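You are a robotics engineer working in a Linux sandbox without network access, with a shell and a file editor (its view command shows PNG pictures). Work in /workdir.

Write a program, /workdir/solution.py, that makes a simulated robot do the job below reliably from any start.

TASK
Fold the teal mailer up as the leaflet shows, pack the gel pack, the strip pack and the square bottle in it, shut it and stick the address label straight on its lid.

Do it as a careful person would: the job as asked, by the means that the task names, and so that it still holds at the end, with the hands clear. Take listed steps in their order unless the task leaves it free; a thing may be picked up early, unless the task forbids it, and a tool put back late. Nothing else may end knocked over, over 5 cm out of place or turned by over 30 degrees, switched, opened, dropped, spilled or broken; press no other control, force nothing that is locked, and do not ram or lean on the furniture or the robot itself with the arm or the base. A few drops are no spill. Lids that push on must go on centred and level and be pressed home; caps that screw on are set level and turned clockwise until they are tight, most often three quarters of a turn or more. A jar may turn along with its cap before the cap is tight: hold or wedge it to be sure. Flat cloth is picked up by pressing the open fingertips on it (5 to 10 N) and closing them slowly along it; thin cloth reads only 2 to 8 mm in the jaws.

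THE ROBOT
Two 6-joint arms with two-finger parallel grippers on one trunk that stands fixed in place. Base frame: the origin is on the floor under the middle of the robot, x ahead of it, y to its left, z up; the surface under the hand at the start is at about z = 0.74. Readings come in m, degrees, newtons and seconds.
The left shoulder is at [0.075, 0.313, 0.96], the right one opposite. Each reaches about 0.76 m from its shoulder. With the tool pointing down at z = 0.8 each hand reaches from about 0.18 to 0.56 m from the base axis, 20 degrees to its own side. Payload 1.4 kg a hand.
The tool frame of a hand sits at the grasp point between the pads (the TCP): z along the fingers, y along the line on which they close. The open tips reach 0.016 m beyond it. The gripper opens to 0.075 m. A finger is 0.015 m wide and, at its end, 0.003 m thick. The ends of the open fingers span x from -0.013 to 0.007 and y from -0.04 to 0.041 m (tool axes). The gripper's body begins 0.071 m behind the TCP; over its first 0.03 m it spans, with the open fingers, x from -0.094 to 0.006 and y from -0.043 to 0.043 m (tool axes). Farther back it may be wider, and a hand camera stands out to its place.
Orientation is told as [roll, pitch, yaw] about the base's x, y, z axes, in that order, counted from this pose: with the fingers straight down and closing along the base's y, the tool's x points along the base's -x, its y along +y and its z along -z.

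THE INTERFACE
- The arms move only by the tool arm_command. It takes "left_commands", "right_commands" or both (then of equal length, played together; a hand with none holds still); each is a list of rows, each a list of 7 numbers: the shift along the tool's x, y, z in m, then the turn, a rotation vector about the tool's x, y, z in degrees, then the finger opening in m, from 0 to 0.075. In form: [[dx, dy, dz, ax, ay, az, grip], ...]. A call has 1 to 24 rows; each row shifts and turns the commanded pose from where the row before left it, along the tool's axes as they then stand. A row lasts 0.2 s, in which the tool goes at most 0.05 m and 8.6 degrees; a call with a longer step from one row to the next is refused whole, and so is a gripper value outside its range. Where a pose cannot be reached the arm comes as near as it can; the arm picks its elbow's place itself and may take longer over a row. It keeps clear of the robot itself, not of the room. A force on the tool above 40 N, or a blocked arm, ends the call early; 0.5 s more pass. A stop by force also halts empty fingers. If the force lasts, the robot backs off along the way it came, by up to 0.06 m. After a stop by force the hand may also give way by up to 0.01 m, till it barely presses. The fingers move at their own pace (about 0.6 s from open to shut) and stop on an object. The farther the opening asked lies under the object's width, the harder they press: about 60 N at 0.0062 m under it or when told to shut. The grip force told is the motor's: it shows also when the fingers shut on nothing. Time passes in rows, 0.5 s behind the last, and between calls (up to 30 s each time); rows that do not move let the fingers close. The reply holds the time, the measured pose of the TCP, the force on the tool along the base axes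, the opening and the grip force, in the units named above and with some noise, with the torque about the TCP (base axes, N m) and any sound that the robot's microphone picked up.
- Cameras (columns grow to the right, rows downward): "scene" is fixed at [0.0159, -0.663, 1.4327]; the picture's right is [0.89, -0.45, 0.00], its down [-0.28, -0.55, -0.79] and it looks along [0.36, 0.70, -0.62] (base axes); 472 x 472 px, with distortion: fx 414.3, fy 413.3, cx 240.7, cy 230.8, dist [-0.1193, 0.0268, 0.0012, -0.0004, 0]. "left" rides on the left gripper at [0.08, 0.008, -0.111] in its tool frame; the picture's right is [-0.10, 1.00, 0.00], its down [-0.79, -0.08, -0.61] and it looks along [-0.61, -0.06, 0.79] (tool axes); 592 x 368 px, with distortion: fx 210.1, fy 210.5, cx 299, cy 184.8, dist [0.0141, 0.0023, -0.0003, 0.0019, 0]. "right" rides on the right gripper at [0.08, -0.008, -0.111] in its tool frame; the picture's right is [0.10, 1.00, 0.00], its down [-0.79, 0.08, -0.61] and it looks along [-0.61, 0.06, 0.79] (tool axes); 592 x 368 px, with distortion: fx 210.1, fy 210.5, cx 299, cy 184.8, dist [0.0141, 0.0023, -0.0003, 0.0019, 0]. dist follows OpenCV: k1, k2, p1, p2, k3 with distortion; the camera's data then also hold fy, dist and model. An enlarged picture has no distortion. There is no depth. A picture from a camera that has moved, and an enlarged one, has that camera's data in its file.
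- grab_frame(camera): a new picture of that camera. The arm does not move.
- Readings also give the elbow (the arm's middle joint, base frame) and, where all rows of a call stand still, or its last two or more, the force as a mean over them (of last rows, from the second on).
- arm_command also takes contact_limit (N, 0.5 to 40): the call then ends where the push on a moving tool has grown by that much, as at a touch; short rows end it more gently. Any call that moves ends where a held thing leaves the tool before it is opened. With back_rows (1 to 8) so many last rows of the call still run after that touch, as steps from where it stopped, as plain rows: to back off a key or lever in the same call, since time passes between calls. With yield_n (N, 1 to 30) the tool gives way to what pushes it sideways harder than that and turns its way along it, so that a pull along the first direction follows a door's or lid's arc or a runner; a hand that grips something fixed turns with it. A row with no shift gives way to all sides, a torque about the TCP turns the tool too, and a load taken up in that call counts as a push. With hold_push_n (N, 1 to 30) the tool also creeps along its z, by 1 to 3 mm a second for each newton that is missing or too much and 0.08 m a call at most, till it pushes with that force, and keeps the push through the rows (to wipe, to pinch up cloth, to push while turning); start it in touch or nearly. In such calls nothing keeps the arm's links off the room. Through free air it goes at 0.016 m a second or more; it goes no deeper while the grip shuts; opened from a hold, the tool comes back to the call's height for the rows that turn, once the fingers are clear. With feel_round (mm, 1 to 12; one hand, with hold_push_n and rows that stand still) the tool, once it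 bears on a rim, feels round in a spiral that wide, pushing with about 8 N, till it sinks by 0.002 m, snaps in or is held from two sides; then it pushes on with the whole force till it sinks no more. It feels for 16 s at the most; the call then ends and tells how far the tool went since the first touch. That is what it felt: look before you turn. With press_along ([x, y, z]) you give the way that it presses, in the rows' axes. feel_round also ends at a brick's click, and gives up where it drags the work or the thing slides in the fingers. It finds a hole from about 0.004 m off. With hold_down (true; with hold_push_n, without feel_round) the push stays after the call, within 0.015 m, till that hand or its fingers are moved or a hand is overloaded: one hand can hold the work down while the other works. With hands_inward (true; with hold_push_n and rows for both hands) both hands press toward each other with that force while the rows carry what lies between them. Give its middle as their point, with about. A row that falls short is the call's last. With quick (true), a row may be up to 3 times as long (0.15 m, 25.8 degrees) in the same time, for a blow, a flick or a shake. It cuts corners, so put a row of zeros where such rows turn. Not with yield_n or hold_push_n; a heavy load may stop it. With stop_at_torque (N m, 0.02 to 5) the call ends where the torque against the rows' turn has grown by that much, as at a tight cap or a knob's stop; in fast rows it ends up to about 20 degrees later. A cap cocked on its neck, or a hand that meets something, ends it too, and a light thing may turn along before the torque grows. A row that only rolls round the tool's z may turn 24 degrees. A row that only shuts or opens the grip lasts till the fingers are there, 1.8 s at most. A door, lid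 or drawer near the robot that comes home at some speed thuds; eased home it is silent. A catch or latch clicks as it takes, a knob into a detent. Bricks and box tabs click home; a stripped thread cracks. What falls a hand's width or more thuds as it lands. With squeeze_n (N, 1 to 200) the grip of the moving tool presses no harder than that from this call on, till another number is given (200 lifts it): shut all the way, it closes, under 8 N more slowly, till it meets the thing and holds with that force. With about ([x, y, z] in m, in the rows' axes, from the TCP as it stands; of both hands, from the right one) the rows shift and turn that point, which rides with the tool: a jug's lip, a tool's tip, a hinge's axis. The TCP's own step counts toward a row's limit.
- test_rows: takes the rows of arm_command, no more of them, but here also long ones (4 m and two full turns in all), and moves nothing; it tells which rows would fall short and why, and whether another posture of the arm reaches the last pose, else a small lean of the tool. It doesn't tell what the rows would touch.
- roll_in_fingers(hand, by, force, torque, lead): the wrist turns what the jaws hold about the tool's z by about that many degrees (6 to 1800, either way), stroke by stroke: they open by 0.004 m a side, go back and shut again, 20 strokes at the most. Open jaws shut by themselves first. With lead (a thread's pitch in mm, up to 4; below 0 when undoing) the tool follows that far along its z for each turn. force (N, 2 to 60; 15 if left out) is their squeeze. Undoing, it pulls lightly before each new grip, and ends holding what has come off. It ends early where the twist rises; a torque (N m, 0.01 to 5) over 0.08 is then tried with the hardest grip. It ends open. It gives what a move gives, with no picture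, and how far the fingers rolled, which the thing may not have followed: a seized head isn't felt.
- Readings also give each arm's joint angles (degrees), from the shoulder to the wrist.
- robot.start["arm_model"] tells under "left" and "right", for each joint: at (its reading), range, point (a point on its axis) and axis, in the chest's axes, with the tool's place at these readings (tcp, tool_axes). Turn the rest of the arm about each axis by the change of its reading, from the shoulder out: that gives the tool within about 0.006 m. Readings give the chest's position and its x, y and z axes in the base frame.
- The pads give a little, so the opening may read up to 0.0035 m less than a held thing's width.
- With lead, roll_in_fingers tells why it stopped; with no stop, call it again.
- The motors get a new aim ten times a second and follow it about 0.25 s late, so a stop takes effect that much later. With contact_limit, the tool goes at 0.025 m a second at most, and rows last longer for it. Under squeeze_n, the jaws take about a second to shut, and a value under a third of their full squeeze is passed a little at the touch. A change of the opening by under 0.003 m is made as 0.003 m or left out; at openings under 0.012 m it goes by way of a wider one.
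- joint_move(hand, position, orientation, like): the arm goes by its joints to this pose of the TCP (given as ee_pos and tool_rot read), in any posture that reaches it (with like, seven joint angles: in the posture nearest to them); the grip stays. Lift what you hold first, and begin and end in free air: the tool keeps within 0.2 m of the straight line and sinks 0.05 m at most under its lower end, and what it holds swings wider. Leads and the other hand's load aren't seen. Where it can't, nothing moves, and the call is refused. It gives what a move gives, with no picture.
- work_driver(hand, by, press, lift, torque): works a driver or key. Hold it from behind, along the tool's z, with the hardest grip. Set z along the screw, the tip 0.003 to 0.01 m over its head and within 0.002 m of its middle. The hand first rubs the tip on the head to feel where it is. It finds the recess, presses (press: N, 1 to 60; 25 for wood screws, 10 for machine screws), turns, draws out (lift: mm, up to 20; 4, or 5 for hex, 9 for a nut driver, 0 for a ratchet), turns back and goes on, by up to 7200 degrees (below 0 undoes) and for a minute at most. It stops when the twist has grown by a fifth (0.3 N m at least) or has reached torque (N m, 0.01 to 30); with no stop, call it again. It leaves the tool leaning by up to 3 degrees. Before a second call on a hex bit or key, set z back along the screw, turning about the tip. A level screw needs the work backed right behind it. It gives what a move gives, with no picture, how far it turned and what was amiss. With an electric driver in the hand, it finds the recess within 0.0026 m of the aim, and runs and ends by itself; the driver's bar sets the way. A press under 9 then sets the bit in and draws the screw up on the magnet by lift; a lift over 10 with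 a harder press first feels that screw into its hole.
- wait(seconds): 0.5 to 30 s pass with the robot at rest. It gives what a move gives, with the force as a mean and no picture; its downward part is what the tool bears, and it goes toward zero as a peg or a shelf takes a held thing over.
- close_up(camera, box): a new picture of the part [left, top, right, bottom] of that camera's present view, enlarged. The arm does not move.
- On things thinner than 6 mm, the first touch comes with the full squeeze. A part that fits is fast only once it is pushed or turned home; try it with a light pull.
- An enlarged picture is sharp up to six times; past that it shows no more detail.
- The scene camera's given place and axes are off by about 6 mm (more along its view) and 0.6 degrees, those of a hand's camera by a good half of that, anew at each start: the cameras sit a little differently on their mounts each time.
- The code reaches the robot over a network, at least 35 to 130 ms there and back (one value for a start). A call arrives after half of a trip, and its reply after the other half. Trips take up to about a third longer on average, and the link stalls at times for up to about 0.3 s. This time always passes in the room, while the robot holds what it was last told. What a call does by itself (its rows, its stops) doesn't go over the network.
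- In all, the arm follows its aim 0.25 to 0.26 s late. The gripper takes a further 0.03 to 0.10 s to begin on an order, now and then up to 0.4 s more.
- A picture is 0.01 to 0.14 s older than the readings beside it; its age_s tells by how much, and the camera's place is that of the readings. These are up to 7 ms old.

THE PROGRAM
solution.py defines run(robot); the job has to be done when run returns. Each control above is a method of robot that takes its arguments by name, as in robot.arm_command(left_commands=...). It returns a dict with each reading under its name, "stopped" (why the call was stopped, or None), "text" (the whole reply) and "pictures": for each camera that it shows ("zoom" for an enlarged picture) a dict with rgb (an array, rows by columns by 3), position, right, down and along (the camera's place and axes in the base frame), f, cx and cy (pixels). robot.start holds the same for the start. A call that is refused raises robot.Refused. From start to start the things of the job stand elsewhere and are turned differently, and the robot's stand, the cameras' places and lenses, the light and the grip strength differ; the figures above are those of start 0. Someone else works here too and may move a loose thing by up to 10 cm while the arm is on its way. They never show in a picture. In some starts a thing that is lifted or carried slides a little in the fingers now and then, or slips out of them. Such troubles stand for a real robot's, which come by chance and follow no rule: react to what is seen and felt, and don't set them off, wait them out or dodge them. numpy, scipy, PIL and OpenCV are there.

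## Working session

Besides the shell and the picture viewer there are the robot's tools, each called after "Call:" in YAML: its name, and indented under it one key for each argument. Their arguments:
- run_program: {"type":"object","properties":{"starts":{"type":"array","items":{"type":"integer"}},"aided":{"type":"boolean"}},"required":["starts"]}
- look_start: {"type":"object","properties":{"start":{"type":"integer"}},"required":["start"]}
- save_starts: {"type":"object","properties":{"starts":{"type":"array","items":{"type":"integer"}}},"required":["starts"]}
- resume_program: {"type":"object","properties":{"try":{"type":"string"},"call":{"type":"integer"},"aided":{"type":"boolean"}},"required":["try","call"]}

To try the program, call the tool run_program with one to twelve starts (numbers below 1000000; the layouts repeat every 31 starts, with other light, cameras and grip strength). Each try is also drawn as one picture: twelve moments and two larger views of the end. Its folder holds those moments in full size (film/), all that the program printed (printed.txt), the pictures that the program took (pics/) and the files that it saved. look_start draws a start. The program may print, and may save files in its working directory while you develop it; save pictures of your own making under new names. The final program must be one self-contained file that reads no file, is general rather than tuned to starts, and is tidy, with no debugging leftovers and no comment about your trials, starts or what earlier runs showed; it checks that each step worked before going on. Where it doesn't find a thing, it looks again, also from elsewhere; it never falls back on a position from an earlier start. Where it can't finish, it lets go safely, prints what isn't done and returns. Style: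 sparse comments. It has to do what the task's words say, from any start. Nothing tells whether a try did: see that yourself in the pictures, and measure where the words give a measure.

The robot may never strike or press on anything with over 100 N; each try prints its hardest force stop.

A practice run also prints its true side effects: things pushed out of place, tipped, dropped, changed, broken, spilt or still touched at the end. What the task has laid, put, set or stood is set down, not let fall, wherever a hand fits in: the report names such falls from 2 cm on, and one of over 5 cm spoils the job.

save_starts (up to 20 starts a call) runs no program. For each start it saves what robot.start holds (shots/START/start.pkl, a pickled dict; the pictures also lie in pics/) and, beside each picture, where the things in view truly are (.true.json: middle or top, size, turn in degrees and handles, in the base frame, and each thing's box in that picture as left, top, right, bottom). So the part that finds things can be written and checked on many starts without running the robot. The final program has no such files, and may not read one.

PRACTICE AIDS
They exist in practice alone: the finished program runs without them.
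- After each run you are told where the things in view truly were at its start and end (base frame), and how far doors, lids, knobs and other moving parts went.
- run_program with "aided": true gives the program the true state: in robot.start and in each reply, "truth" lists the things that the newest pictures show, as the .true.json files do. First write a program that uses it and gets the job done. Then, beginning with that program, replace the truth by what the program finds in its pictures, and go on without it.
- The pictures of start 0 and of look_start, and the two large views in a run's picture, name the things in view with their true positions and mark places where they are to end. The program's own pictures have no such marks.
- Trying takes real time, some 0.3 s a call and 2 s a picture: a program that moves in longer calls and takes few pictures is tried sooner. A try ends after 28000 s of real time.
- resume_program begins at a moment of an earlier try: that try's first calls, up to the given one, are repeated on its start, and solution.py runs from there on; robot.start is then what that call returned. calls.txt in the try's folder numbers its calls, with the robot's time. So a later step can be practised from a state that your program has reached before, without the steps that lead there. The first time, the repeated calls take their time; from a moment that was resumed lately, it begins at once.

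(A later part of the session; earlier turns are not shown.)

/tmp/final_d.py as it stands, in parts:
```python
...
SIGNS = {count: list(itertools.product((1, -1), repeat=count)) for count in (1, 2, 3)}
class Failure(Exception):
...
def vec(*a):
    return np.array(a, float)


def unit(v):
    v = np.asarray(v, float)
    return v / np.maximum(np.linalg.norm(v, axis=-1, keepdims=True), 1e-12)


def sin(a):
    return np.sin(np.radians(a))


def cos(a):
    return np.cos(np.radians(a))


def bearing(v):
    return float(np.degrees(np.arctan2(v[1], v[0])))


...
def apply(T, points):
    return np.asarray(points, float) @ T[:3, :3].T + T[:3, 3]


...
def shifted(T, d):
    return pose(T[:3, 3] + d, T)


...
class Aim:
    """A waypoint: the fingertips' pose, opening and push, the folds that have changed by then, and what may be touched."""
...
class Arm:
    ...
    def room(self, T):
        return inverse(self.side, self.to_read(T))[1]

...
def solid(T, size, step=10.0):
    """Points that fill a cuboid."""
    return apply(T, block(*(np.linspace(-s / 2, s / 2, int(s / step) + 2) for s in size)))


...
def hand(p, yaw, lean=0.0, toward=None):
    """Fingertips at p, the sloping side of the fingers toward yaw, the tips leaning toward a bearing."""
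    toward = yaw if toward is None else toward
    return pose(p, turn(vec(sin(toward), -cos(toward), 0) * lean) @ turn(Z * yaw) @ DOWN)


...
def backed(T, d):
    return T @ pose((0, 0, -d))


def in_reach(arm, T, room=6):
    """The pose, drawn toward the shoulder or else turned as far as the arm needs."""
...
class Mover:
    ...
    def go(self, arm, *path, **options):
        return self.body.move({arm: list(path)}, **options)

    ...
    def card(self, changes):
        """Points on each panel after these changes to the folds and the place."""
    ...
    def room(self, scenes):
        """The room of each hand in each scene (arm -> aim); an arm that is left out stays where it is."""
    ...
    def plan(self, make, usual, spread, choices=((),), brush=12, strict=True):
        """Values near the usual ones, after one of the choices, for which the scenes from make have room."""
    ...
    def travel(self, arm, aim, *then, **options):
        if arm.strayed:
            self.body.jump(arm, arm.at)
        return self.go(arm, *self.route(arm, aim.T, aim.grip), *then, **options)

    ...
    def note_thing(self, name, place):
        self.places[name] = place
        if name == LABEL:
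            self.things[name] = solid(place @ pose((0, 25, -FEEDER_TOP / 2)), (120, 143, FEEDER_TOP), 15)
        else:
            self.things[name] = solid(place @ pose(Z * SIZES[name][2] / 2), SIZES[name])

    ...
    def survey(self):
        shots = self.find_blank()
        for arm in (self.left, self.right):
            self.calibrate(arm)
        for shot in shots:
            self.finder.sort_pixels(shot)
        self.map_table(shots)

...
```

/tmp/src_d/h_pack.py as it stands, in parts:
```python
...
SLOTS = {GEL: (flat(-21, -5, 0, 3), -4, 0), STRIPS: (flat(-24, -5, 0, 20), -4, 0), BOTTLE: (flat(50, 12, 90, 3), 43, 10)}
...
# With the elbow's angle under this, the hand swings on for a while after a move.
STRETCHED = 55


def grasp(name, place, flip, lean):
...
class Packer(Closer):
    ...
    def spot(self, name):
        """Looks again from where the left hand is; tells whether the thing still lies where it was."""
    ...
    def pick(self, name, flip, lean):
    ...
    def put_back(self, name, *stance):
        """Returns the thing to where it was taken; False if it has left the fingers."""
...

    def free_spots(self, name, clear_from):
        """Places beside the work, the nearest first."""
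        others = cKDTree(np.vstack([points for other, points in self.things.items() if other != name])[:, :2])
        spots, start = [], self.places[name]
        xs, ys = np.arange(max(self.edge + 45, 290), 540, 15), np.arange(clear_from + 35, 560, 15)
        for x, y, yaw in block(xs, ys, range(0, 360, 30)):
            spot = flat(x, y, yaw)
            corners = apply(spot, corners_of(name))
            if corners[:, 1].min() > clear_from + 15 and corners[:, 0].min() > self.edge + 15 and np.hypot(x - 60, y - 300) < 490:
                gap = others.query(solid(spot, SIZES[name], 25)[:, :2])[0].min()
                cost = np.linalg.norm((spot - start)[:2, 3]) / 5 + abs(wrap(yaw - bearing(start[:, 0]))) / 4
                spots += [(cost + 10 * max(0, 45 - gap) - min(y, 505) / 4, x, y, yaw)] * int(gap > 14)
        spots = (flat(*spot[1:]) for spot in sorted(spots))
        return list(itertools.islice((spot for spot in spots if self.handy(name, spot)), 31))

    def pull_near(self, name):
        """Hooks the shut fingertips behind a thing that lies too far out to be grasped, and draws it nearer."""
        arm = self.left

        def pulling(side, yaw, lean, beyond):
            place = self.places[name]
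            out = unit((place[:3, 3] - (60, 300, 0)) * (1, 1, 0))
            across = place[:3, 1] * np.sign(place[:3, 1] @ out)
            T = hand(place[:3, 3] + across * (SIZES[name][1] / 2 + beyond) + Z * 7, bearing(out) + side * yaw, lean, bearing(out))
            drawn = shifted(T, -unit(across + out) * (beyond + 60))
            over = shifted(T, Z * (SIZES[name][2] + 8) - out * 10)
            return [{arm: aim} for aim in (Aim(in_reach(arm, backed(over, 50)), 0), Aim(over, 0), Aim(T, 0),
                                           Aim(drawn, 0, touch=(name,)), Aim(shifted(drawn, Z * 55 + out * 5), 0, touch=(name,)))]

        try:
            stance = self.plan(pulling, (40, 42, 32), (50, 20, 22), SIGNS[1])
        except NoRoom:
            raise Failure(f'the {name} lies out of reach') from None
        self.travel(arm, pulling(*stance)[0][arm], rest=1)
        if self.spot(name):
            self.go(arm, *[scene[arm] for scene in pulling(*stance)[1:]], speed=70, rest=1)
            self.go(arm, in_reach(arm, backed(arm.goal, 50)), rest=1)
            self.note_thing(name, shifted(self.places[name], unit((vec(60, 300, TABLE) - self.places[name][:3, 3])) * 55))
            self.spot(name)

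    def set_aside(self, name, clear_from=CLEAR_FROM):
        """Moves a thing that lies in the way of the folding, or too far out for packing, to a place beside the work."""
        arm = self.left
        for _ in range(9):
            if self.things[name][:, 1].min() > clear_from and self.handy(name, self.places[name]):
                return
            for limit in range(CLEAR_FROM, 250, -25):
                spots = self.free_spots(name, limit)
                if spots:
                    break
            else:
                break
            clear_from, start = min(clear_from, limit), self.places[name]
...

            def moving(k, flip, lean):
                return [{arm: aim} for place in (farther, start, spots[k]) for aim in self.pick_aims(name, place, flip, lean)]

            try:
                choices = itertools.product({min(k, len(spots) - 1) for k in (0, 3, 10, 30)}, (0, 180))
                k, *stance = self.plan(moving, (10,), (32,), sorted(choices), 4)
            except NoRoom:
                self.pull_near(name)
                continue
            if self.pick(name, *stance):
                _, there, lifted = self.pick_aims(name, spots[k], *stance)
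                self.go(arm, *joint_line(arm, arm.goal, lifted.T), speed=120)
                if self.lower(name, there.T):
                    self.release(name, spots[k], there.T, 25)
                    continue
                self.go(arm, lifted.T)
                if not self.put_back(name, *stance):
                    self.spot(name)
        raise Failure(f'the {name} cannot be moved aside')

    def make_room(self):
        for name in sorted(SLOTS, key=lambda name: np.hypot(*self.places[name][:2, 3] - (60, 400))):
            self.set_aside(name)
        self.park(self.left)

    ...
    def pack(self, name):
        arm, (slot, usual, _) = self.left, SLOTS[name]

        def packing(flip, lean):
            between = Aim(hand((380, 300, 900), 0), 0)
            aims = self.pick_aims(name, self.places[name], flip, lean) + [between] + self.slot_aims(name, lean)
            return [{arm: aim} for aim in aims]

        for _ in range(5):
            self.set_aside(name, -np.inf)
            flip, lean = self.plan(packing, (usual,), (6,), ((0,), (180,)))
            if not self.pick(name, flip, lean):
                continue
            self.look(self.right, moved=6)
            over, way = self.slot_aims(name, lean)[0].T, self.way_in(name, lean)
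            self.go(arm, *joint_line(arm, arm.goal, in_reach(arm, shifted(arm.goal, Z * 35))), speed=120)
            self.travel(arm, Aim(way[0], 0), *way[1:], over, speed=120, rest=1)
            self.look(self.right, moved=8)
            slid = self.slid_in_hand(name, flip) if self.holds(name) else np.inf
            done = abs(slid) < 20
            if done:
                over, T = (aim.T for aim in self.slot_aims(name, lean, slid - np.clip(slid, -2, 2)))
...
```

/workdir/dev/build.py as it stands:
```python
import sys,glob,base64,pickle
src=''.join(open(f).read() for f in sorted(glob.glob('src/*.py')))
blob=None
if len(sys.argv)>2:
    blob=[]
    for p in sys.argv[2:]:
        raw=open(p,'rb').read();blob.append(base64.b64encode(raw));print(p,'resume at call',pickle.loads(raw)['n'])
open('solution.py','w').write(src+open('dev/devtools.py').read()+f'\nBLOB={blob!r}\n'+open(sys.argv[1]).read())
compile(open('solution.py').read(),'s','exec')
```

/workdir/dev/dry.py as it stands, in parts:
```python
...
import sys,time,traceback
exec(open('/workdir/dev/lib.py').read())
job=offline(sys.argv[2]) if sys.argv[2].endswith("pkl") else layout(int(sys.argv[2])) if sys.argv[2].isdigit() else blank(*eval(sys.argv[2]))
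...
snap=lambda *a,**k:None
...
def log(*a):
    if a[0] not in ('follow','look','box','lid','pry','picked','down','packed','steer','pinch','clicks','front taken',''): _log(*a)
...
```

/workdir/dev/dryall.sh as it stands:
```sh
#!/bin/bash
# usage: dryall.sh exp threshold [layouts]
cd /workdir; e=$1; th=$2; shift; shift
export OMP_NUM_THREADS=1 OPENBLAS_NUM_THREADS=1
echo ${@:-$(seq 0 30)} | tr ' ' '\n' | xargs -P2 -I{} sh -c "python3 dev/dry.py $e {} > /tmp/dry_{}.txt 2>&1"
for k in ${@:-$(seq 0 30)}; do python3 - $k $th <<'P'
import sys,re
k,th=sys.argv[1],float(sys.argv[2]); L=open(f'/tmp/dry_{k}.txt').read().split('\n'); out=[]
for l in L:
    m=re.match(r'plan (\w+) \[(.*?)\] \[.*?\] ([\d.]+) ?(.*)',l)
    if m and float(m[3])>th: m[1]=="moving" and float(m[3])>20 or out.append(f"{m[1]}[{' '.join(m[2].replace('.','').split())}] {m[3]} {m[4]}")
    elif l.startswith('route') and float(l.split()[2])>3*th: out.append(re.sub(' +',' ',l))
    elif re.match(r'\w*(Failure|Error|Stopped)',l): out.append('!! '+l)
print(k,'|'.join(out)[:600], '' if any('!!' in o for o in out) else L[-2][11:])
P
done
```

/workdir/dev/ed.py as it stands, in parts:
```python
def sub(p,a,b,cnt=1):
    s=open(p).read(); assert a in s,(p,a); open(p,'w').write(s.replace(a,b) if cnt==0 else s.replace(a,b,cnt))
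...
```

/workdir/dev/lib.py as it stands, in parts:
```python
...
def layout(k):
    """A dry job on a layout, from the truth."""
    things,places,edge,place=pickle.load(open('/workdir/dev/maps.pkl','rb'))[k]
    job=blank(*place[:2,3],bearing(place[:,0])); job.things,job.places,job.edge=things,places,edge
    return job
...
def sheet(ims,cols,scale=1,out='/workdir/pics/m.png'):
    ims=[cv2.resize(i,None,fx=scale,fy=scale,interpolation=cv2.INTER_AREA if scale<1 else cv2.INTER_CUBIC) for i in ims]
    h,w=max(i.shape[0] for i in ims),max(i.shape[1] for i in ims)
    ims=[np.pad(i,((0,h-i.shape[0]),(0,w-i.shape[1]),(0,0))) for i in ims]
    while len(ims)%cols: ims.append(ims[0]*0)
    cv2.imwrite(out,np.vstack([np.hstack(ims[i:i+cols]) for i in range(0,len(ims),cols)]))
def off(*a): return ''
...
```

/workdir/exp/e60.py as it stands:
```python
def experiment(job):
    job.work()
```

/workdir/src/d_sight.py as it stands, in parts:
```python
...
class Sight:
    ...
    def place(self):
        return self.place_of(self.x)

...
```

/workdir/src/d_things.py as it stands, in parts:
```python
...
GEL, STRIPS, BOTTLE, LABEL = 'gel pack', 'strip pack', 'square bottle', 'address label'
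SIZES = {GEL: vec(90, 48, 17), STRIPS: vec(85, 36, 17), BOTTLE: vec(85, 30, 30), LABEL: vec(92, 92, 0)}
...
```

```bash
cd /workdir && cp -r src /tmp/src_e0 && cat > /tmp/ed1.py <<'EOF'
exec(open('/workdir/dev/ed.py').read())
P='/workdir/src/h_pack.py'
sub(P,'''    def free_spots(self, name, clear_from):
        """Places beside the work, the nearest first."""
        others = cKDTree(np.vstack([points for other, points in self.things.items() if other != name])[:, :2])
        spots, start = [], self.places[name]
''','''    def gap_gauge(self, name, *more):
        """A function for the gap round a thing at a place. Clutter may stand out over its outline, and is given more room."""
        others = cKDTree(np.vstack([*more, *(points for other, points in self.things.items() if other != name)])[:, :2])
        clutter = cKDTree(self.things['clutter'][:, :2])

        def gap_at(place):
            points = solid(place, SIZES[name], 25)[:, :2]
            return min(others.query(points)[0].min(), clutter.query(points)[0].min() - 25)

        return gap_at

    def free_spots(self, name, clear_from):
        """Places beside the work, the nearest first."""
        spots, start, gap_at = [], self.places[name], self.gap_gauge(name)
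''')
sub(P,'''                gap = others.query(solid(spot, SIZES[name], 25)[:, :2])[0].min()
''','''                gap = gap_at(spot)
''')
s=open(P).read()
a=s.index('    def pull_near('); b=s.index('    def set_aside(')
s=s[:a]+'''    def drag(self, name):
        """Presses the shut fingertips on a thing that cannot be grasped where it lies, and draws it to a better place."""
        arm, gap_at = self.left, self.gap_gauge(name, *self.card({}).values())

        def worth(step):
            gaps = [gap_at(shifted(self.places[name], step * share)) for share in (0.4, 0.7, 1)]
            x, y, _ = self.places[name][:3, 3] + step
            return (min(gaps[-1], 60) + 4 * min(*gaps, 15) - 1.5 * max(0, np.hypot(x - 60, y - 300) - 450)
                    - 5 * max(0, self.edge + 60 - x))

        def dragging(side, along, yaw, lean):
            top = apply(self.places[name], (along - 10 * (name == BOTTLE), 0, SIZES[name][2] + 3))
            out = bearing(top - (60, 300, 0))
            T = hand(top, out + side * yaw, lean, out)
            push = 0.4 * DRAG_PRESS * unit(step) - Z * DRAG_PRESS
            return [{arm: Aim(*aim, touch=(name,))} for aim in (
                (in_reach(arm, shifted(backed(T, 50), Z * 20)), 0), (shifted(T, Z * 18), 0), (T, 0), (T, 0, -Z * DRAG_PRESS),
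                (shifted(T, step), 0, push), (shifted(T, step), 0), (shifted(T, step + Z * 35), 0))]

        step = max((60 * vec(cos(a), sin(a), 0) for a in range(0, 360, 15)), key=worth)
        try:
            stance = self.plan(dragging, (0, 20, 25), (22, 70, 35), SIGNS[1])
        except NoRoom:
            raise Failure(f'the {name} lies out of reach') from None
        self.travel(arm, dragging(*stance)[0][arm], rest=1)
        if self.spot(name):
            log('drag', name, step, off(name, self.places[name]))
            self.go(arm, *[scene[arm] for scene in dragging(*stance)[1:]], speed=60)
            self.go(arm, in_reach(arm, backed(arm.goal, 40)), rest=1)
            self.note_thing(name, shifted(self.places[name], step))
            self.spot(name)

'''+s[b:]
open(P,'w').write(s)
sub(P,'''STRETCHED = 55
''','''STRETCHED = 55
DRAG_PRESS = 5
''')
sub(P,'''                self.pull_near(name)
''','''                self.drag(name)
''')
EOF
python3 /tmp/ed1.py && cat > exp/e82.py <<'EOF'
def experiment(job):
    job.survey(); job.make_room()
    snap(job, 'end', focus=((-250, 40, 40), 330))
    for n in SLOTS: log('END', n, off(n, job.places[n]))
EOF
cat > exp/e83.py <<'EOF'
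def experiment(job):
    job.make_room()
    print('END', [job.places[n][:2,3].round() for n in SLOTS])
EOF
export OMP_NUM_THREADS=1 OPENBLAS_NUM_THREADS=1
time (seq 0 30 | xargs -P2 -I{} sh -c "python3 dev/dry.py exp/e83.py {} > /tmp/dry_{}.txt 2>&1"); for k in $(seq 0 30); do echo "== $k $(grep -h 'END\|Failure\|Error' /tmp/dry_$k.txt | tail -1) $(grep -h '^spots' /tmp/dry_$k.txt | awk '{print $(NF-1)}' | sort -n | head -1)"; grep -h "^plan dragging\|^drag" /tmp/dry_$k.txt | cut -c1-170; done
```

```text
== 0 END [array([506., 385.]), array([491., 505.]), array([386., 490.])] 335
== 1 END [array([377., 400.]), array([528., 391.]), array([444., 467.])] 335
== 2 END [array([508., 385.]), array([493., 505.]), array([373., 505.])] 335
== 3 END [array([411., 505.]), array([381., 400.]), array([531., 430.])] 335
== 4 END [array([455., 505.]), array([530., 400.]), array([381., 400.])] 335
== 5 END [array([533., 400.]), array([368., 430.]), array([458., 475.])] 335
plan dragging [ 1.  0. 20. 25.] [ 41.  56. 188.  50.  50.  50.] 0.0 
drag gel pack [-58.   15.5   0. ] 
== 6 END [array([493., 400.]), array([418., 490.]), array([508., 490.])] 335
== 7 END [array([485., 505.]), array([350., 385.]), array([350., 505.])] 335
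== 8 END [array([455., 430.]), array([500., 505.]), array([290., 490.])] 335
== 9 END [array([484., 415.]), array([454., 505.]), array([349., 505.])] 335
== 10 END [array([385., 505.]), array([475., 370.]), array([520., 460.])] 335
== 11 END [array([378., 430.]), array([528., 400.]), array([468., 490.])] 335
== 12 END [array([399., 430.]), array([504., 400.]), array([504., 490.])] 335
plan dragging [ 1. -4. 56. 43.] [  8.  41. 337.  50.  50.  50.] 0.0 
drag gel pack [-60.   0.   0.] 
plan dragging [-1. -3. 31. 31.] [  7.  51. 282.  50.  50.  50.] 0.0 
drag gel pack [-60.   0.   0.] 
plan dragging [ 1.  0. 20. 25.] [ 36.  56. 225.  50.  50.  50.] 0.0 
drag gel pack [-58.   15.5   0. ] 
== 13 END [array([398., 415.]), array([518., 460.]), array([398., 505.])] 335
== 14 END [array([462., 460.]), array([402., 370.]), array([537., 370.])] 335
plan dragging [-1.  4. 33. 31.] [  7.  51. 286.  50.  50.  50.] 0.0 
drag strip pack [-58.   15.5   0. ] 
== 15 END [array([527., 430.]), array([482., 520.]), array([430., 426.])] 335
plan dragging [-1. -2. 25. 27.] [  6.  54. 269.  50.  50.  50.] 0.0 
drag gel pack [-60.   0.   0.] 
== 16 END [array([384., 400.]), array([489., 475.]), array([384., 505.])] 335
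plan dragging [-1. -1. 24. 27.] [  6.  54. 277.  50.  50.  50.] 0.0 
drag gel pack [-52.  30.   0.] 
== 17 END [array([395., 430.]), array([320., 490.]), array([500., 505.])] 335
== 18 END [array([485., 505.]), array([440., 400.]), array([365., 505.])] 335
plan dragging [ 1.  0. 20. 25.] [ 56.  56. 180.  50.  50.  50.] 0.0 
drag strip pack [-60.   0.   0.] 
== 19 END [array([515., 385.]), array([500., 490.]), array([365., 445.])] 335
== 20 END [array([515., 400.]), array([410., 475.]), array([335., 400.])] 335
== 21 END [array([515., 400.]), array([335., 505.]), array([470., 505.])] 335
== 22 END [array([513., 385.]), array([453., 505.]), array([378., 415.])] 335
== 23 END [array([333., 505.]), array([528., 400.]), array([432., 451.])] 335
plan dragging [ 1.  0. 20. 25.] [ 34.  56. 240.  50.  50.  50.] 0.0 
drag strip pack [-58.   15.5   0. ] 
== 24 END [array([509., 385.]), array([479., 505.]), array([374., 475.])] 335
== 25 END [array([351., 400.]), array([531., 400.]), array([441., 415.])] 335
== 26 END [array([516., 310.]), array([501., 415.]), array([396., 400.])] 260
== 27 END [array([437., 385.]), array([554., 402.]), array([407., 505.])] 335
== 28 END [array([523., 445.]), array([418., 370.]), array([418., 445.])] 335
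== 29 END [array([519., 430.]), array([414., 370.]), array([429., 505.])] 335
== 30 END [array([539., 424.]), array([485., 535.]), array([423., 463.])] 335
plan dragging [-1. -9. 45. 38.] [  7.  45. 333.  50.  50.  50.] 0.0 
drag gel pack [-42.4  42.4   0. ] 
plan dragging [ 1. -3. 30. 30.] [  6.  52. 310.  50.  50.  50.] 0.0 
drag gel pack [-42.4  42.4   0. ] 
plan dragging [ 1.  0. 20. 25.] [ 23.  56. 263.  50.  50.  50.] 0.0 
drag gel pack [-52.  30.   0.] 
plan dragging [ 1.  0. 20. 25.] [ 51.  56. 215.  50.  50.  50.] 0.0 
drag gel pack [-52.  30.   0.] 
real	1m42.042s
user	2m55.642s
sys	0m1.321s
```

```bash
cd /workdir && cat > /tmp/ed2.py <<'EOF'
exec(open('/workdir/dev/ed.py').read())
P='/workdir/src/h_pack.py'
sub(P,'''        for _ in range(9):
            if self.things[name]''','''        for attempt in range(9):
            if self.things[name]''')
sub(P,'''                if not self.put_back(name, *stance):
                    self.spot(name)
        raise''','''                if not self.put_back(name, *stance):
                    self.spot(name)
            elif attempt % 2:
                self.drag(name)
        raise''')
sub(P,'''        for _ in range(5):
            self.set_aside(name, -np.inf)
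            flip, lean = self.plan(packing, (usual,), (6,), ((0,), (180,)))
            if not self.pick(name, flip, lean):
                continue
''','''        for attempt in range(6):
            self.set_aside(name, -np.inf)
            try:
                flip, lean = self.plan(packing, (usual,), (6,), ((0,), (180,)))
            except NoRoom:
                self.drag(name)
                continue
            if not self.pick(name, flip, lean):
                if attempt % 2:
                    self.drag(name)
                continue
''')
EOF
python3 /tmp/ed2.py
cat > /tmp/t4.py <<'EOF'
exec(open('/workdir/dev/lib.py').read())
ims=[]
for k in (25,26,28,29,15,23):
    job=layout(k)
    im=np.full((450,800,3),255,'u1')
    for n,c in zip(job.things,((0,0,0),(200,0,200),(255,0,0),(0,200,200),(0,150,0),(100,100,100),(0,0,255))):
        for p in job.things[n]: cv2.circle(im,(int(750-p[1]),int(700-p[0])),1,c,-1)
    for y in (335,505): cv2.line(im,(750-y,0),(750-y,450),(200,200,200))
    cv2.line(im,(0,int(700-job.edge)),(800,int(700-job.edge)),(0,0,0))
    cv2.circle(im,(450,640),490,(200,200,200))
    cv2.putText(im,str(k),(20,30),0,1,(0,0,0)); ims.append(im)
sheet(ims,2,0.8)
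EOF
rm -f pics/m.png; python3 /tmp/t4.py
sed -i 's/min() - 25)/min() - 0)/' src/h_pack.py; for k in 25 26; do python3 dev/dry.py exp/e83.py $k | grep "END\|spots"; done; sed -i 's/min() - 0)/min() - 25)/' src/h_pack.py; grep -n "min() - 25" src/h_pack.py; grep spots /tmp/dry_26.txt /tmp/dry_25.txt
```

```text
spots square bottle 335 31
spots strip pack 335 31
spots gel pack 335 10
END [array([351., 400.]), array([531., 400.]), array([441., 445.])]
spots square bottle 335 31
spots strip pack 335 31
spots gel pack 310 6
END [array([516., 360.]), array([486., 445.]), array([381., 415.])]
121:            return min(others.query(points)[0].min(), clutter.query(points)[0].min() - 25)
/tmp/dry_26.txt:spots square bottle 335 31
/tmp/dry_26.txt:spots strip pack 335 31
/tmp/dry_26.txt:spots gel pack 260 31
/tmp/dry_25.txt:spots square bottle 335 31
/tmp/dry_25.txt:spots strip pack 335 31
/tmp/dry_25.txt:spots gel pack 335 4
```

View /workdir/pics/m.png

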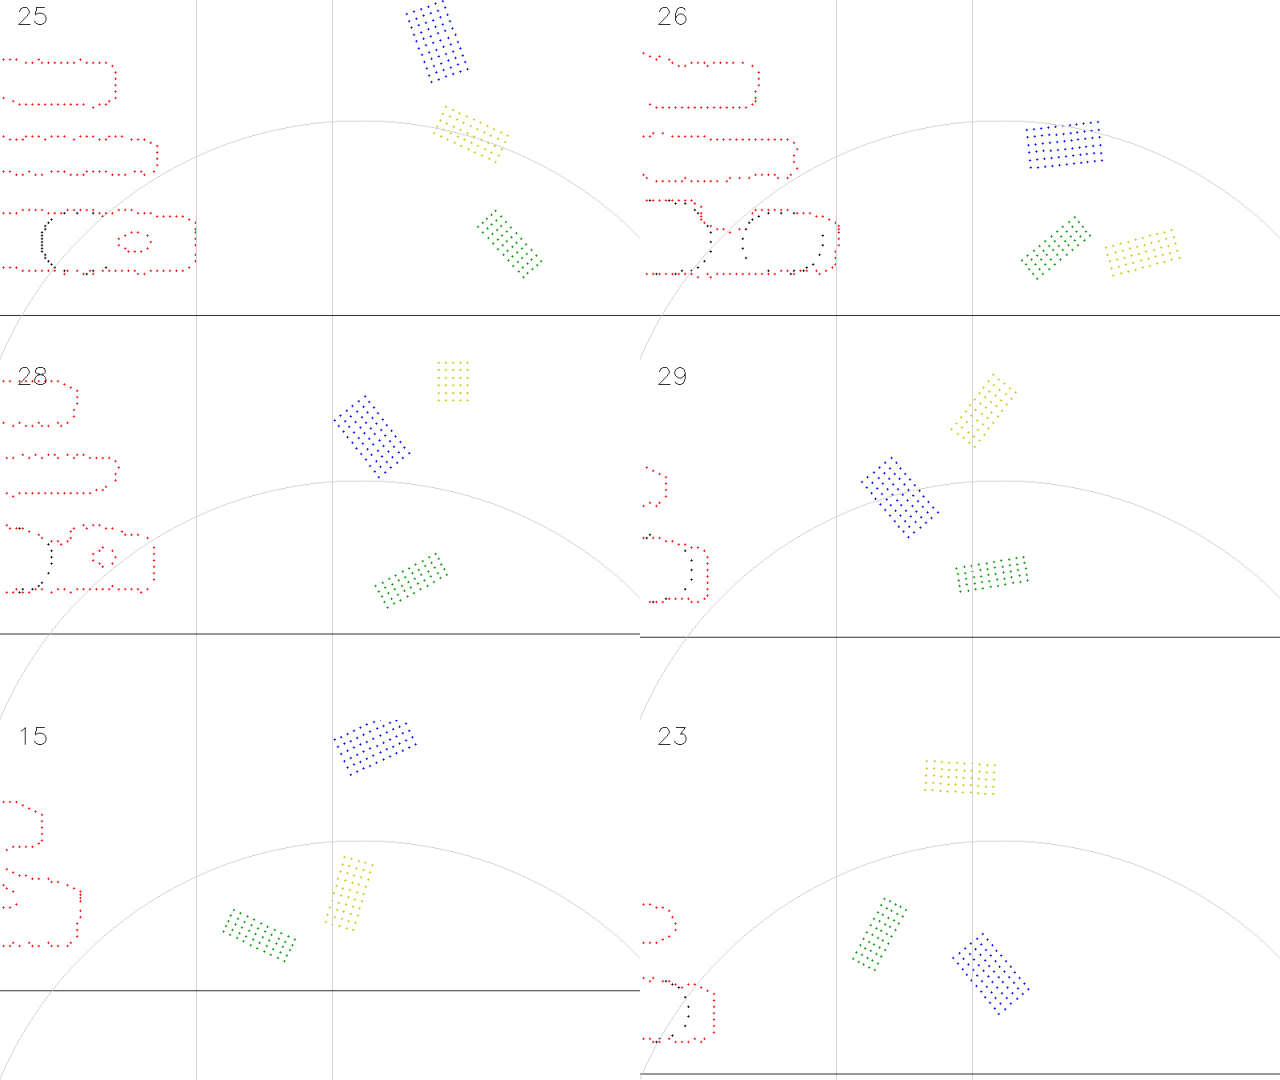

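```bash
cd /workdir && bash dev/dryall.sh exp/e60.py 0.5 25 26 28 29
```

```text
25 moving[0 180 42] 0.52 7l.finger:square bottle=1|lifting[-1 45 10 -68 427 -41 -56] 0.54 1l.casing:wL=6 2l.casing:wL=6|pinning[0 59 -2 12 22 90] 0.64 1r.casing:flap=7|tucking[392 11 -105] 0.74 3l.casing:wL=2 804 cpu 22.6
26 pinning[0 58 -2 14 21 90] 0.52 |tucking[392 11 -105] 0.74 3l.casing:wL=2 783 cpu 18.3
28 moving[0 180 42] 1.62 7l.finger:square bottle=-1|pinning[0 45 -1 1 22 87] 0.62 0r.casing:front=7 1r.casing:front=7|tucking[435 10 -101] 0.74 3l.casing:wL=2|filling[438 -18 -56] 1.39 |packing[180 0] 2.13 1l.finger:square bottle=-2 5l.casing:flap=7|taking[-11 -30] 0.76 |taking[-1 55 35] 0.63 |route left 4.7 [ 0. 107. 254. 50. 14. 50.] 15 11l.reach[ -1. 59. 50. 86. -45. 56.]=2 12l.reach[ 1. 61. 48. 88. -46. 67.]=0 13l.reach[ 1. 62. 50. 85. -46. 67.]=3 811 cpu 25.9
29 bringing[1 -1 1 41 -0 462 63 -41] 0.65 |pinning[0 55 -1 1 22 86] 0.63 0r.casing:front=6 1r.casing:front=6|tucking[432 9 -102] 0.74 3l.casing:wL=2|filling[434 -21 -56] 1.34 |taking[-11 -30] 0.74 |taking[-1 55 35] 0.63 |route left 4.18 [ 1. 102. 250. 50. 14. 50.] 15 11l.reach[ -1. 58. 52. 85. -47. 55.]=3 12l.reach[ 1. 61. 50. 87. -48. 66.]=1 13l.reach[ 1. 62. 52. 85. -48. 66.]=3 854 cpu 41.1
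```

```bash
cd /workdir && python3 dev/build.py exp/e82.py && python3 -c "
for l in (5,12,14,15,16,18,23,25,26,30): print(l,[s for s in range(1000,1049) if s%31==l],[s for s in range(2000,2059) if s%31==l])
for s in (2015,2000,2006,2025,1041): print(s,s%31)"
```

```text
5 [1028] [2020, 2051]
12 [1004, 1035] [2027, 2058]
14 [1006, 1037] [2029]
15 [1007, 1038] [2030]
16 [1008, 1039] [2000, 2031]
18 [1010, 1041] [2002, 2033]
23 [1015, 1046] [2007, 2038]
25 [1017, 1048] [2009, 2040]
26 [1018] [2010, 2041]
30 [1022] [2014, 2045]
2015 0
2000 16
2006 22
2025 10
1041 18
```

```bash
cd /workdir && sed -i 's/min() - 25)/min() - 20)/' src/h_pack.py && python3 dev/build.py exp/e82.py
```

```text
(no output)
```

Call:
run_program:
  starts: [1037,1048,1041,2015,2000,1004,1022,1007,1015,1028,2010,2006]
  aided: true

```text
start 1037: the program ran to its end; ended at 129 s after 81 calls; force stops 0; side effects: none; picture: runs/155_start1037/film.png
truly, at the start (base frame, m): teal mailer middle [0.434, -0.061, 0.741], turned -91.0 degrees; gel pack middle [0.461, 0.218, 0.748], turned -11.0 degrees; teal mailer inside top [0.438, -0.061, 0.743], turned -91.0 degrees; strip pack middle [0.7, 0.185, 0.748], turned -162.0 degrees; square bottle middle [0.573, 0.184, 0.755], turned 133.0 degrees; address label middle [0.658, -0.382, 0.815], turned -76.0 degrees; teal mailer front wall middle [0.351, -0.059, 0.741], turned to -0.0 degrees (shut 90.0, open 0.0); teal mailer right front ear middle [0.35, -0.178, 0.741], turned to -0.0 degrees (shut 90.0, open 0.0); teal mailer left inner wall middle [0.437, 0.131, 0.741], turned to 0.0 degrees (shut 90.0, open 0.0); teal mailer left wall top middle [0.437, 0.099, 0.741], turned to 0.0 degrees (shut 90.0, open 0.0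); teal mailer left front ear middle [0.354, 0.06, 0.741], turned to -0.0 degrees (shut 90.0, open 0.0); teal mailer left outer wall middle [0.436, 0.067, 0.741], turned to -0.0 degrees (shut 90.0, open 0.0); teal mailer right outer wall middle [0.431, -0.188, 0.741], turned to -0.0 degrees (shut 90.0, open 0.0); teal mailer right wall top middle [0.431, -0.22, 0.741], turned to 0.0 degrees (shut 90.0, open 0.0); teal mailer right inner wall middle [0.43, -0.252, 0.741], turned to 0.0 degrees (shut 90.0, open 0.0); teal mailer left back ear middle [0.518, 0.057, 0.741], turned to 0.0 degrees (shut 90.0, open 0.0)
truly, at the end (base frame, m): teal mailer middle [0.434, -0.061, 0.741], turned -91.0 degrees; gel pack middle [0.453, 0.458, 0.748], turned 1.0 degrees; teal mailer inside top [0.438, -0.061, 0.743], turned -91.0 degrees; strip pack middle [0.413, 0.365, 0.748], turned 180.0 degrees; square bottle middle [0.532, 0.369, 0.755], turned -179.0 degrees; address label middle [0.658, -0.382, 0.815], turned -76.0 degrees; teal mailer right front ear middle [0.35, -0.178, 0.741], turned to -0.0 degrees (shut 90.0, open 0.0); teal mailer right inner wall middle [0.43, -0.252, 0.741], turned to 0.0 degrees (shut 90.0, open 0.0); teal mailer right wall top middle [0.431, -0.22, 0.741], turned to 0.0 degrees (shut 90.0, open 0.0); teal mailer right outer wall middle [0.431, -0.188, 0.741], turned to -0.0 degrees (shut 90.0, open 0.0); teal mailer left inner wall middle [0.437, 0.131, 0.741], turned to 0.0 degrees (shut 90.0, open 0.0); teal mailer right back ear middle [0.513, -0.181, 0.741], turned to 0.0 degrees (shut 90.0, open 0.0); teal mailer front wall middle [0.351, -0.059, 0.741], turned to -0.0 degrees (shut 90.0, open 0.0); teal mailer left wall top middle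 [0.437, 0.099, 0.741], turned to 0.0 degrees (shut 90.0, open 0.0); teal mailer left front ear middle [0.354, 0.06, 0.741], turned to -0.0 degrees (shut 90.0, open 0.0); teal mailer left outer wall middle [0.436, 0.067, 0.741], turned to -0.0 degrees (shut 90.0, open 0.0)
truly, parts that move: teal mailer front wall turns from 90 (shut) to 0 (open) degrees: -0 at the start, -0 to -0 on the way, -0 at the end; teal mailer right front ear turns from 90 (shut) to 0 (open) degrees: -0 at the start, -0 to -0 on the way, -0 at the end; teal mailer left inner wall turns from 90 (shut) to 0 (open) degrees: 0 at the start, 0 to 0 on the way, 0 at the end; teal mailer left wall top turns from 90 (shut) to 0 (open) degrees: 0 at the start, 0 to 0 on the way, 0 at the end; teal mailer left front ear turns from 90 (shut) to 0 (open) degrees: -0 at the start, -0 to -0 on the way, -0 at the end; teal mailer left outer wall turns from 90 (shut) to 0 (open) degrees: -0 at the start, -0 to -0 on the way, -0 at the end; teal mailer right outer wall turns from 90 (shut) to 0 (open) degrees: -0 at the start, -0 to -0 on the way, -0 at the end; teal mailer right wall top turns from 90 (shut) to 0 (open) degrees: 0 at the start, 0 to 0 on the way, 0 at the end

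start 1048: the program ran to its end; ended at 128 s after 67 calls; force stops 0; side effects: none; picture: runs/155_start1048/film.png
truly, at the start (base frame, m): teal mailer middle [0.461, -0.19, 0.741], turned -86.0 degrees; gel pack middle [0.649, 0.195, 0.748], turned 21.0 degrees; teal mailer inside top [0.465, -0.189, 0.743], turned -86.0 degrees; strip pack middle [0.532, 0.152, 0.748], turned -115.0 degrees; square bottle middle [0.396, 0.109, 0.755], turned -140.0 degrees; address label middle [0.613, -0.503, 0.815], turned -80.0 degrees; manifold lid middle [0.393, 0.624, 0.765], turned -90.0 degrees; teal mailer right inner wall middle [0.475, -0.381, 0.741], turned to 0.0 degrees (shut 90.0, open 0.0); teal mailer right front ear middle [0.389, -0.314, 0.741], turned to -0.0 degrees (shut 90.0, open 0.0); teal mailer right wall top middle [0.473, -0.349, 0.741], turned to 0.0 degrees (shut 90.0, open 0.0); stopcock holder middle [0.5, 0.64, 0.748], turned -90.0 degrees; teal mailer right outer wall middle [0.471, -0.317, 0.741], turned to -0.0 degrees (shut 90.0, open 0.0); label feeder middle [0.649, -0.497, 0.777], turned -80.0 degrees; gauge holder middle [0.59, 0.66, 0.749], turned -90.0 degrees; teal mailer right back ear middle [0.551, -0.302, 0.741], turned to 0.0 degrees (shut 90.0, open 0.0); teal mailer front wall middle [0.379, -0.196, 0.741], turned to 0.0 degrees (shut 90.0, open 0.0)
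truly, at the end (base frame, m): teal mailer middle [0.461, -0.19, 0.741], turned -86.0 degrees; gel pack middle [0.402, 0.328, 0.748], turned 0.0 degrees; teal mailer inside top [0.465, -0.189, 0.743], turned -86.0 degrees; strip pack middle [0.535, 0.394, 0.748], turned -120.0 degrees; square bottle middle [0.428, 0.407, 0.755], turned -149.0 degrees; address label middle [0.613, -0.503, 0.815], turned -80.0 degrees; teal mailer right front ear middle [0.389, -0.314, 0.741], turned to -0.0 degrees (shut 90.0, open 0.0); teal mailer front wall middle [0.379, -0.196, 0.741], turned to 0.0 degrees (shut 90.0, open 0.0); teal mailer right outer wall middle [0.471, -0.317, 0.741], turned to -0.0 degrees (shut 90.0, open 0.0); teal mailer right wall top middle [0.473, -0.349, 0.741], turned to 0.0 degrees (shut 90.0, open 0.0); teal mailer right inner wall middle [0.475, -0.381, 0.741], turned to 0.0 degrees (shut 90.0, open 0.0); teal mailer left front ear middle [0.371, -0.077, 0.741], turned to -0.0 degrees (shut 90.0, open 0.0); teal mailer right back ear middle [0.551, -0.302, 0.741], turned to 0.0 degrees (shut 90.0, open 0.0); teal mailer back wall middle [0.544, -0.184, 0.741], turned to -0.0 degrees (shut 90.0, open 0.0); teal mailer left outer wall middle [0.452, -0.063, 0.741], turned to -0.0 degrees (shut 90.0, open 0.0); teal mailer left wall top middle [0.449, -0.03, 0.741], turned to 0.0 degrees (shut 90.0, open 0.0)
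truly, parts that move: teal mailer right inner wall turns from 90 (shut) to 0 (open) degrees: 0 at the start, 0 to 0 on the way, 0 at the end; teal mailer right front ear turns from 90 (shut) to 0 (open) degrees: -0 at the start, -0 to -0 on the way, -0 at the end; teal mailer right wall top turns from 90 (shut) to 0 (open) degrees: 0 at the start, 0 to 0 on the way, 0 at the end; teal mailer right outer wall turns from 90 (shut) to 0 (open) degrees: -0 at the start, -0 to -0 on the way, -0 at the end; teal mailer right back ear turns from 90 (shut) to 0 (open) degrees: 0 at the start, 0 to 0 on the way, 0 at the end; teal mailer front wall turns from 90 (shut) to 0 (open) degrees: 0 at the start, 0 to 0 on the way, 0 at the end; teal mailer left front ear turns from 90 (shut) to 0 (open) degrees: -0 at the start, -0 to -0 on the way, -0 at the end; teal mailer back wall turns from 90 (shut) to 0 (open) degrees: -0 at the start, -0 to -0 on the way, -0 at the end

start 1041: the program ran to its end; ended at 216 s after 101 calls; force stops 0; side effects: none; picture: runs/155_start1041/film.png
truly, at the start (base frame, m): teal mailer middle [0.349, -0.051, 0.741], turned -115.0 degrees; gel pack middle [0.443, 0.295, 0.748], turned 134.0 degrees; teal mailer inside top [0.353, -0.052, 0.743], turned -115.0 degrees; strip pack middle [0.594, 0.23, 0.748], turned -99.0 degrees; square bottle middle [0.316, 0.258, 0.755], turned 109.0 degrees; address label middle [0.461, -0.396, 0.815], turned -115.0 degrees; teal mailer right outer wall middle [0.297, -0.167, 0.741], turned to -0.0 degrees (shut 90.0, open 0.0); teal mailer right front ear middle [0.226, -0.125, 0.741], turned to -0.0 degrees (shut 90.0, open 0.0); teal mailer right wall top middle [0.283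, -0.196, 0.741], turned to 0.0 degrees (shut 90.0, open 0.0); teal mailer front wall middle [0.274, -0.016, 0.741], turned to 0.0 degrees (shut 90.0, open 0.0); teal mailer right back ear middle [0.374, -0.192, 0.741], turned to 0.0 degrees (shut 90.0, open 0.0); teal mailer back wall middle [0.425, -0.085, 0.741], turned to -0.0 degrees (shut 90.0, open 0.0); teal mailer right inner wall middle [0.27, -0.225, 0.741], turned to 0.0 degrees (shut 90.0, open 0.0); teal mailer right lid wing middle [0.455, -0.218, 0.741], turned to 0.0 degrees (shut 90.0, open 0.0); teal mailer lid middle [0.499, -0.119, 0.741], turned to -0.0 degrees (shut 90.0, open 0.0); teal mailer left outer wall middle [0.402, 0.065, 0.741], turned to -0.0 degrees (shut 90.0, open 0.0)
truly, at the end (base frame, m): teal mailer middle [0.349, -0.051, 0.741], turned -115.0 degrees; gel pack middle [0.452, 0.5, 0.748], turned 151.0 degrees; teal mailer inside top [0.353, -0.052, 0.743], turned -115.0 degrees; strip pack middle [0.536, 0.404, 0.748], turned -89.0 degrees; square bottle middle [0.298, 0.486, 0.755], turned 121.0 degrees; address label middle [0.461, -0.396, 0.815], turned -115.0 degrees; teal mailer right inner wall middle [0.27, -0.225, 0.741], turned to 0.0 degrees (shut 90.0, open 0.0); teal mailer right wall top middle [0.283, -0.196, 0.741], turned to 0.0 degrees (shut 90.0, open 0.0); teal mailer right back ear middle [0.374, -0.192, 0.741], turned to 0.0 degrees (shut 90.0, open 0.0); teal mailer right outer wall middle [0.297, -0.167, 0.741], turned to -0.0 degrees (shut 90.0, open 0.0); teal mailer right lid wing middle [0.455, -0.218, 0.741], turned to 0.0 degrees (shut 90.0, open 0.0); teal mailer right front ear middle [0.226, -0.125, 0.741], turned to -0.0 degrees (shut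 90.0, open 0.0); label feeder middle [0.495, -0.412, 0.777], turned -115.0 degrees; teal mailer left front ear middle [0.324, 0.091, 0.741], turned to -0.0 degrees (shut 90.0, open 0.0); teal mailer left inner wall middle [0.429, 0.124, 0.741], turned to 0.0 degrees (shut 90.0, open 0.0); teal mailer left wall top middle [0.416, 0.095, 0.741], turned to 0.0 degrees (shut 90.0, open 0.0)
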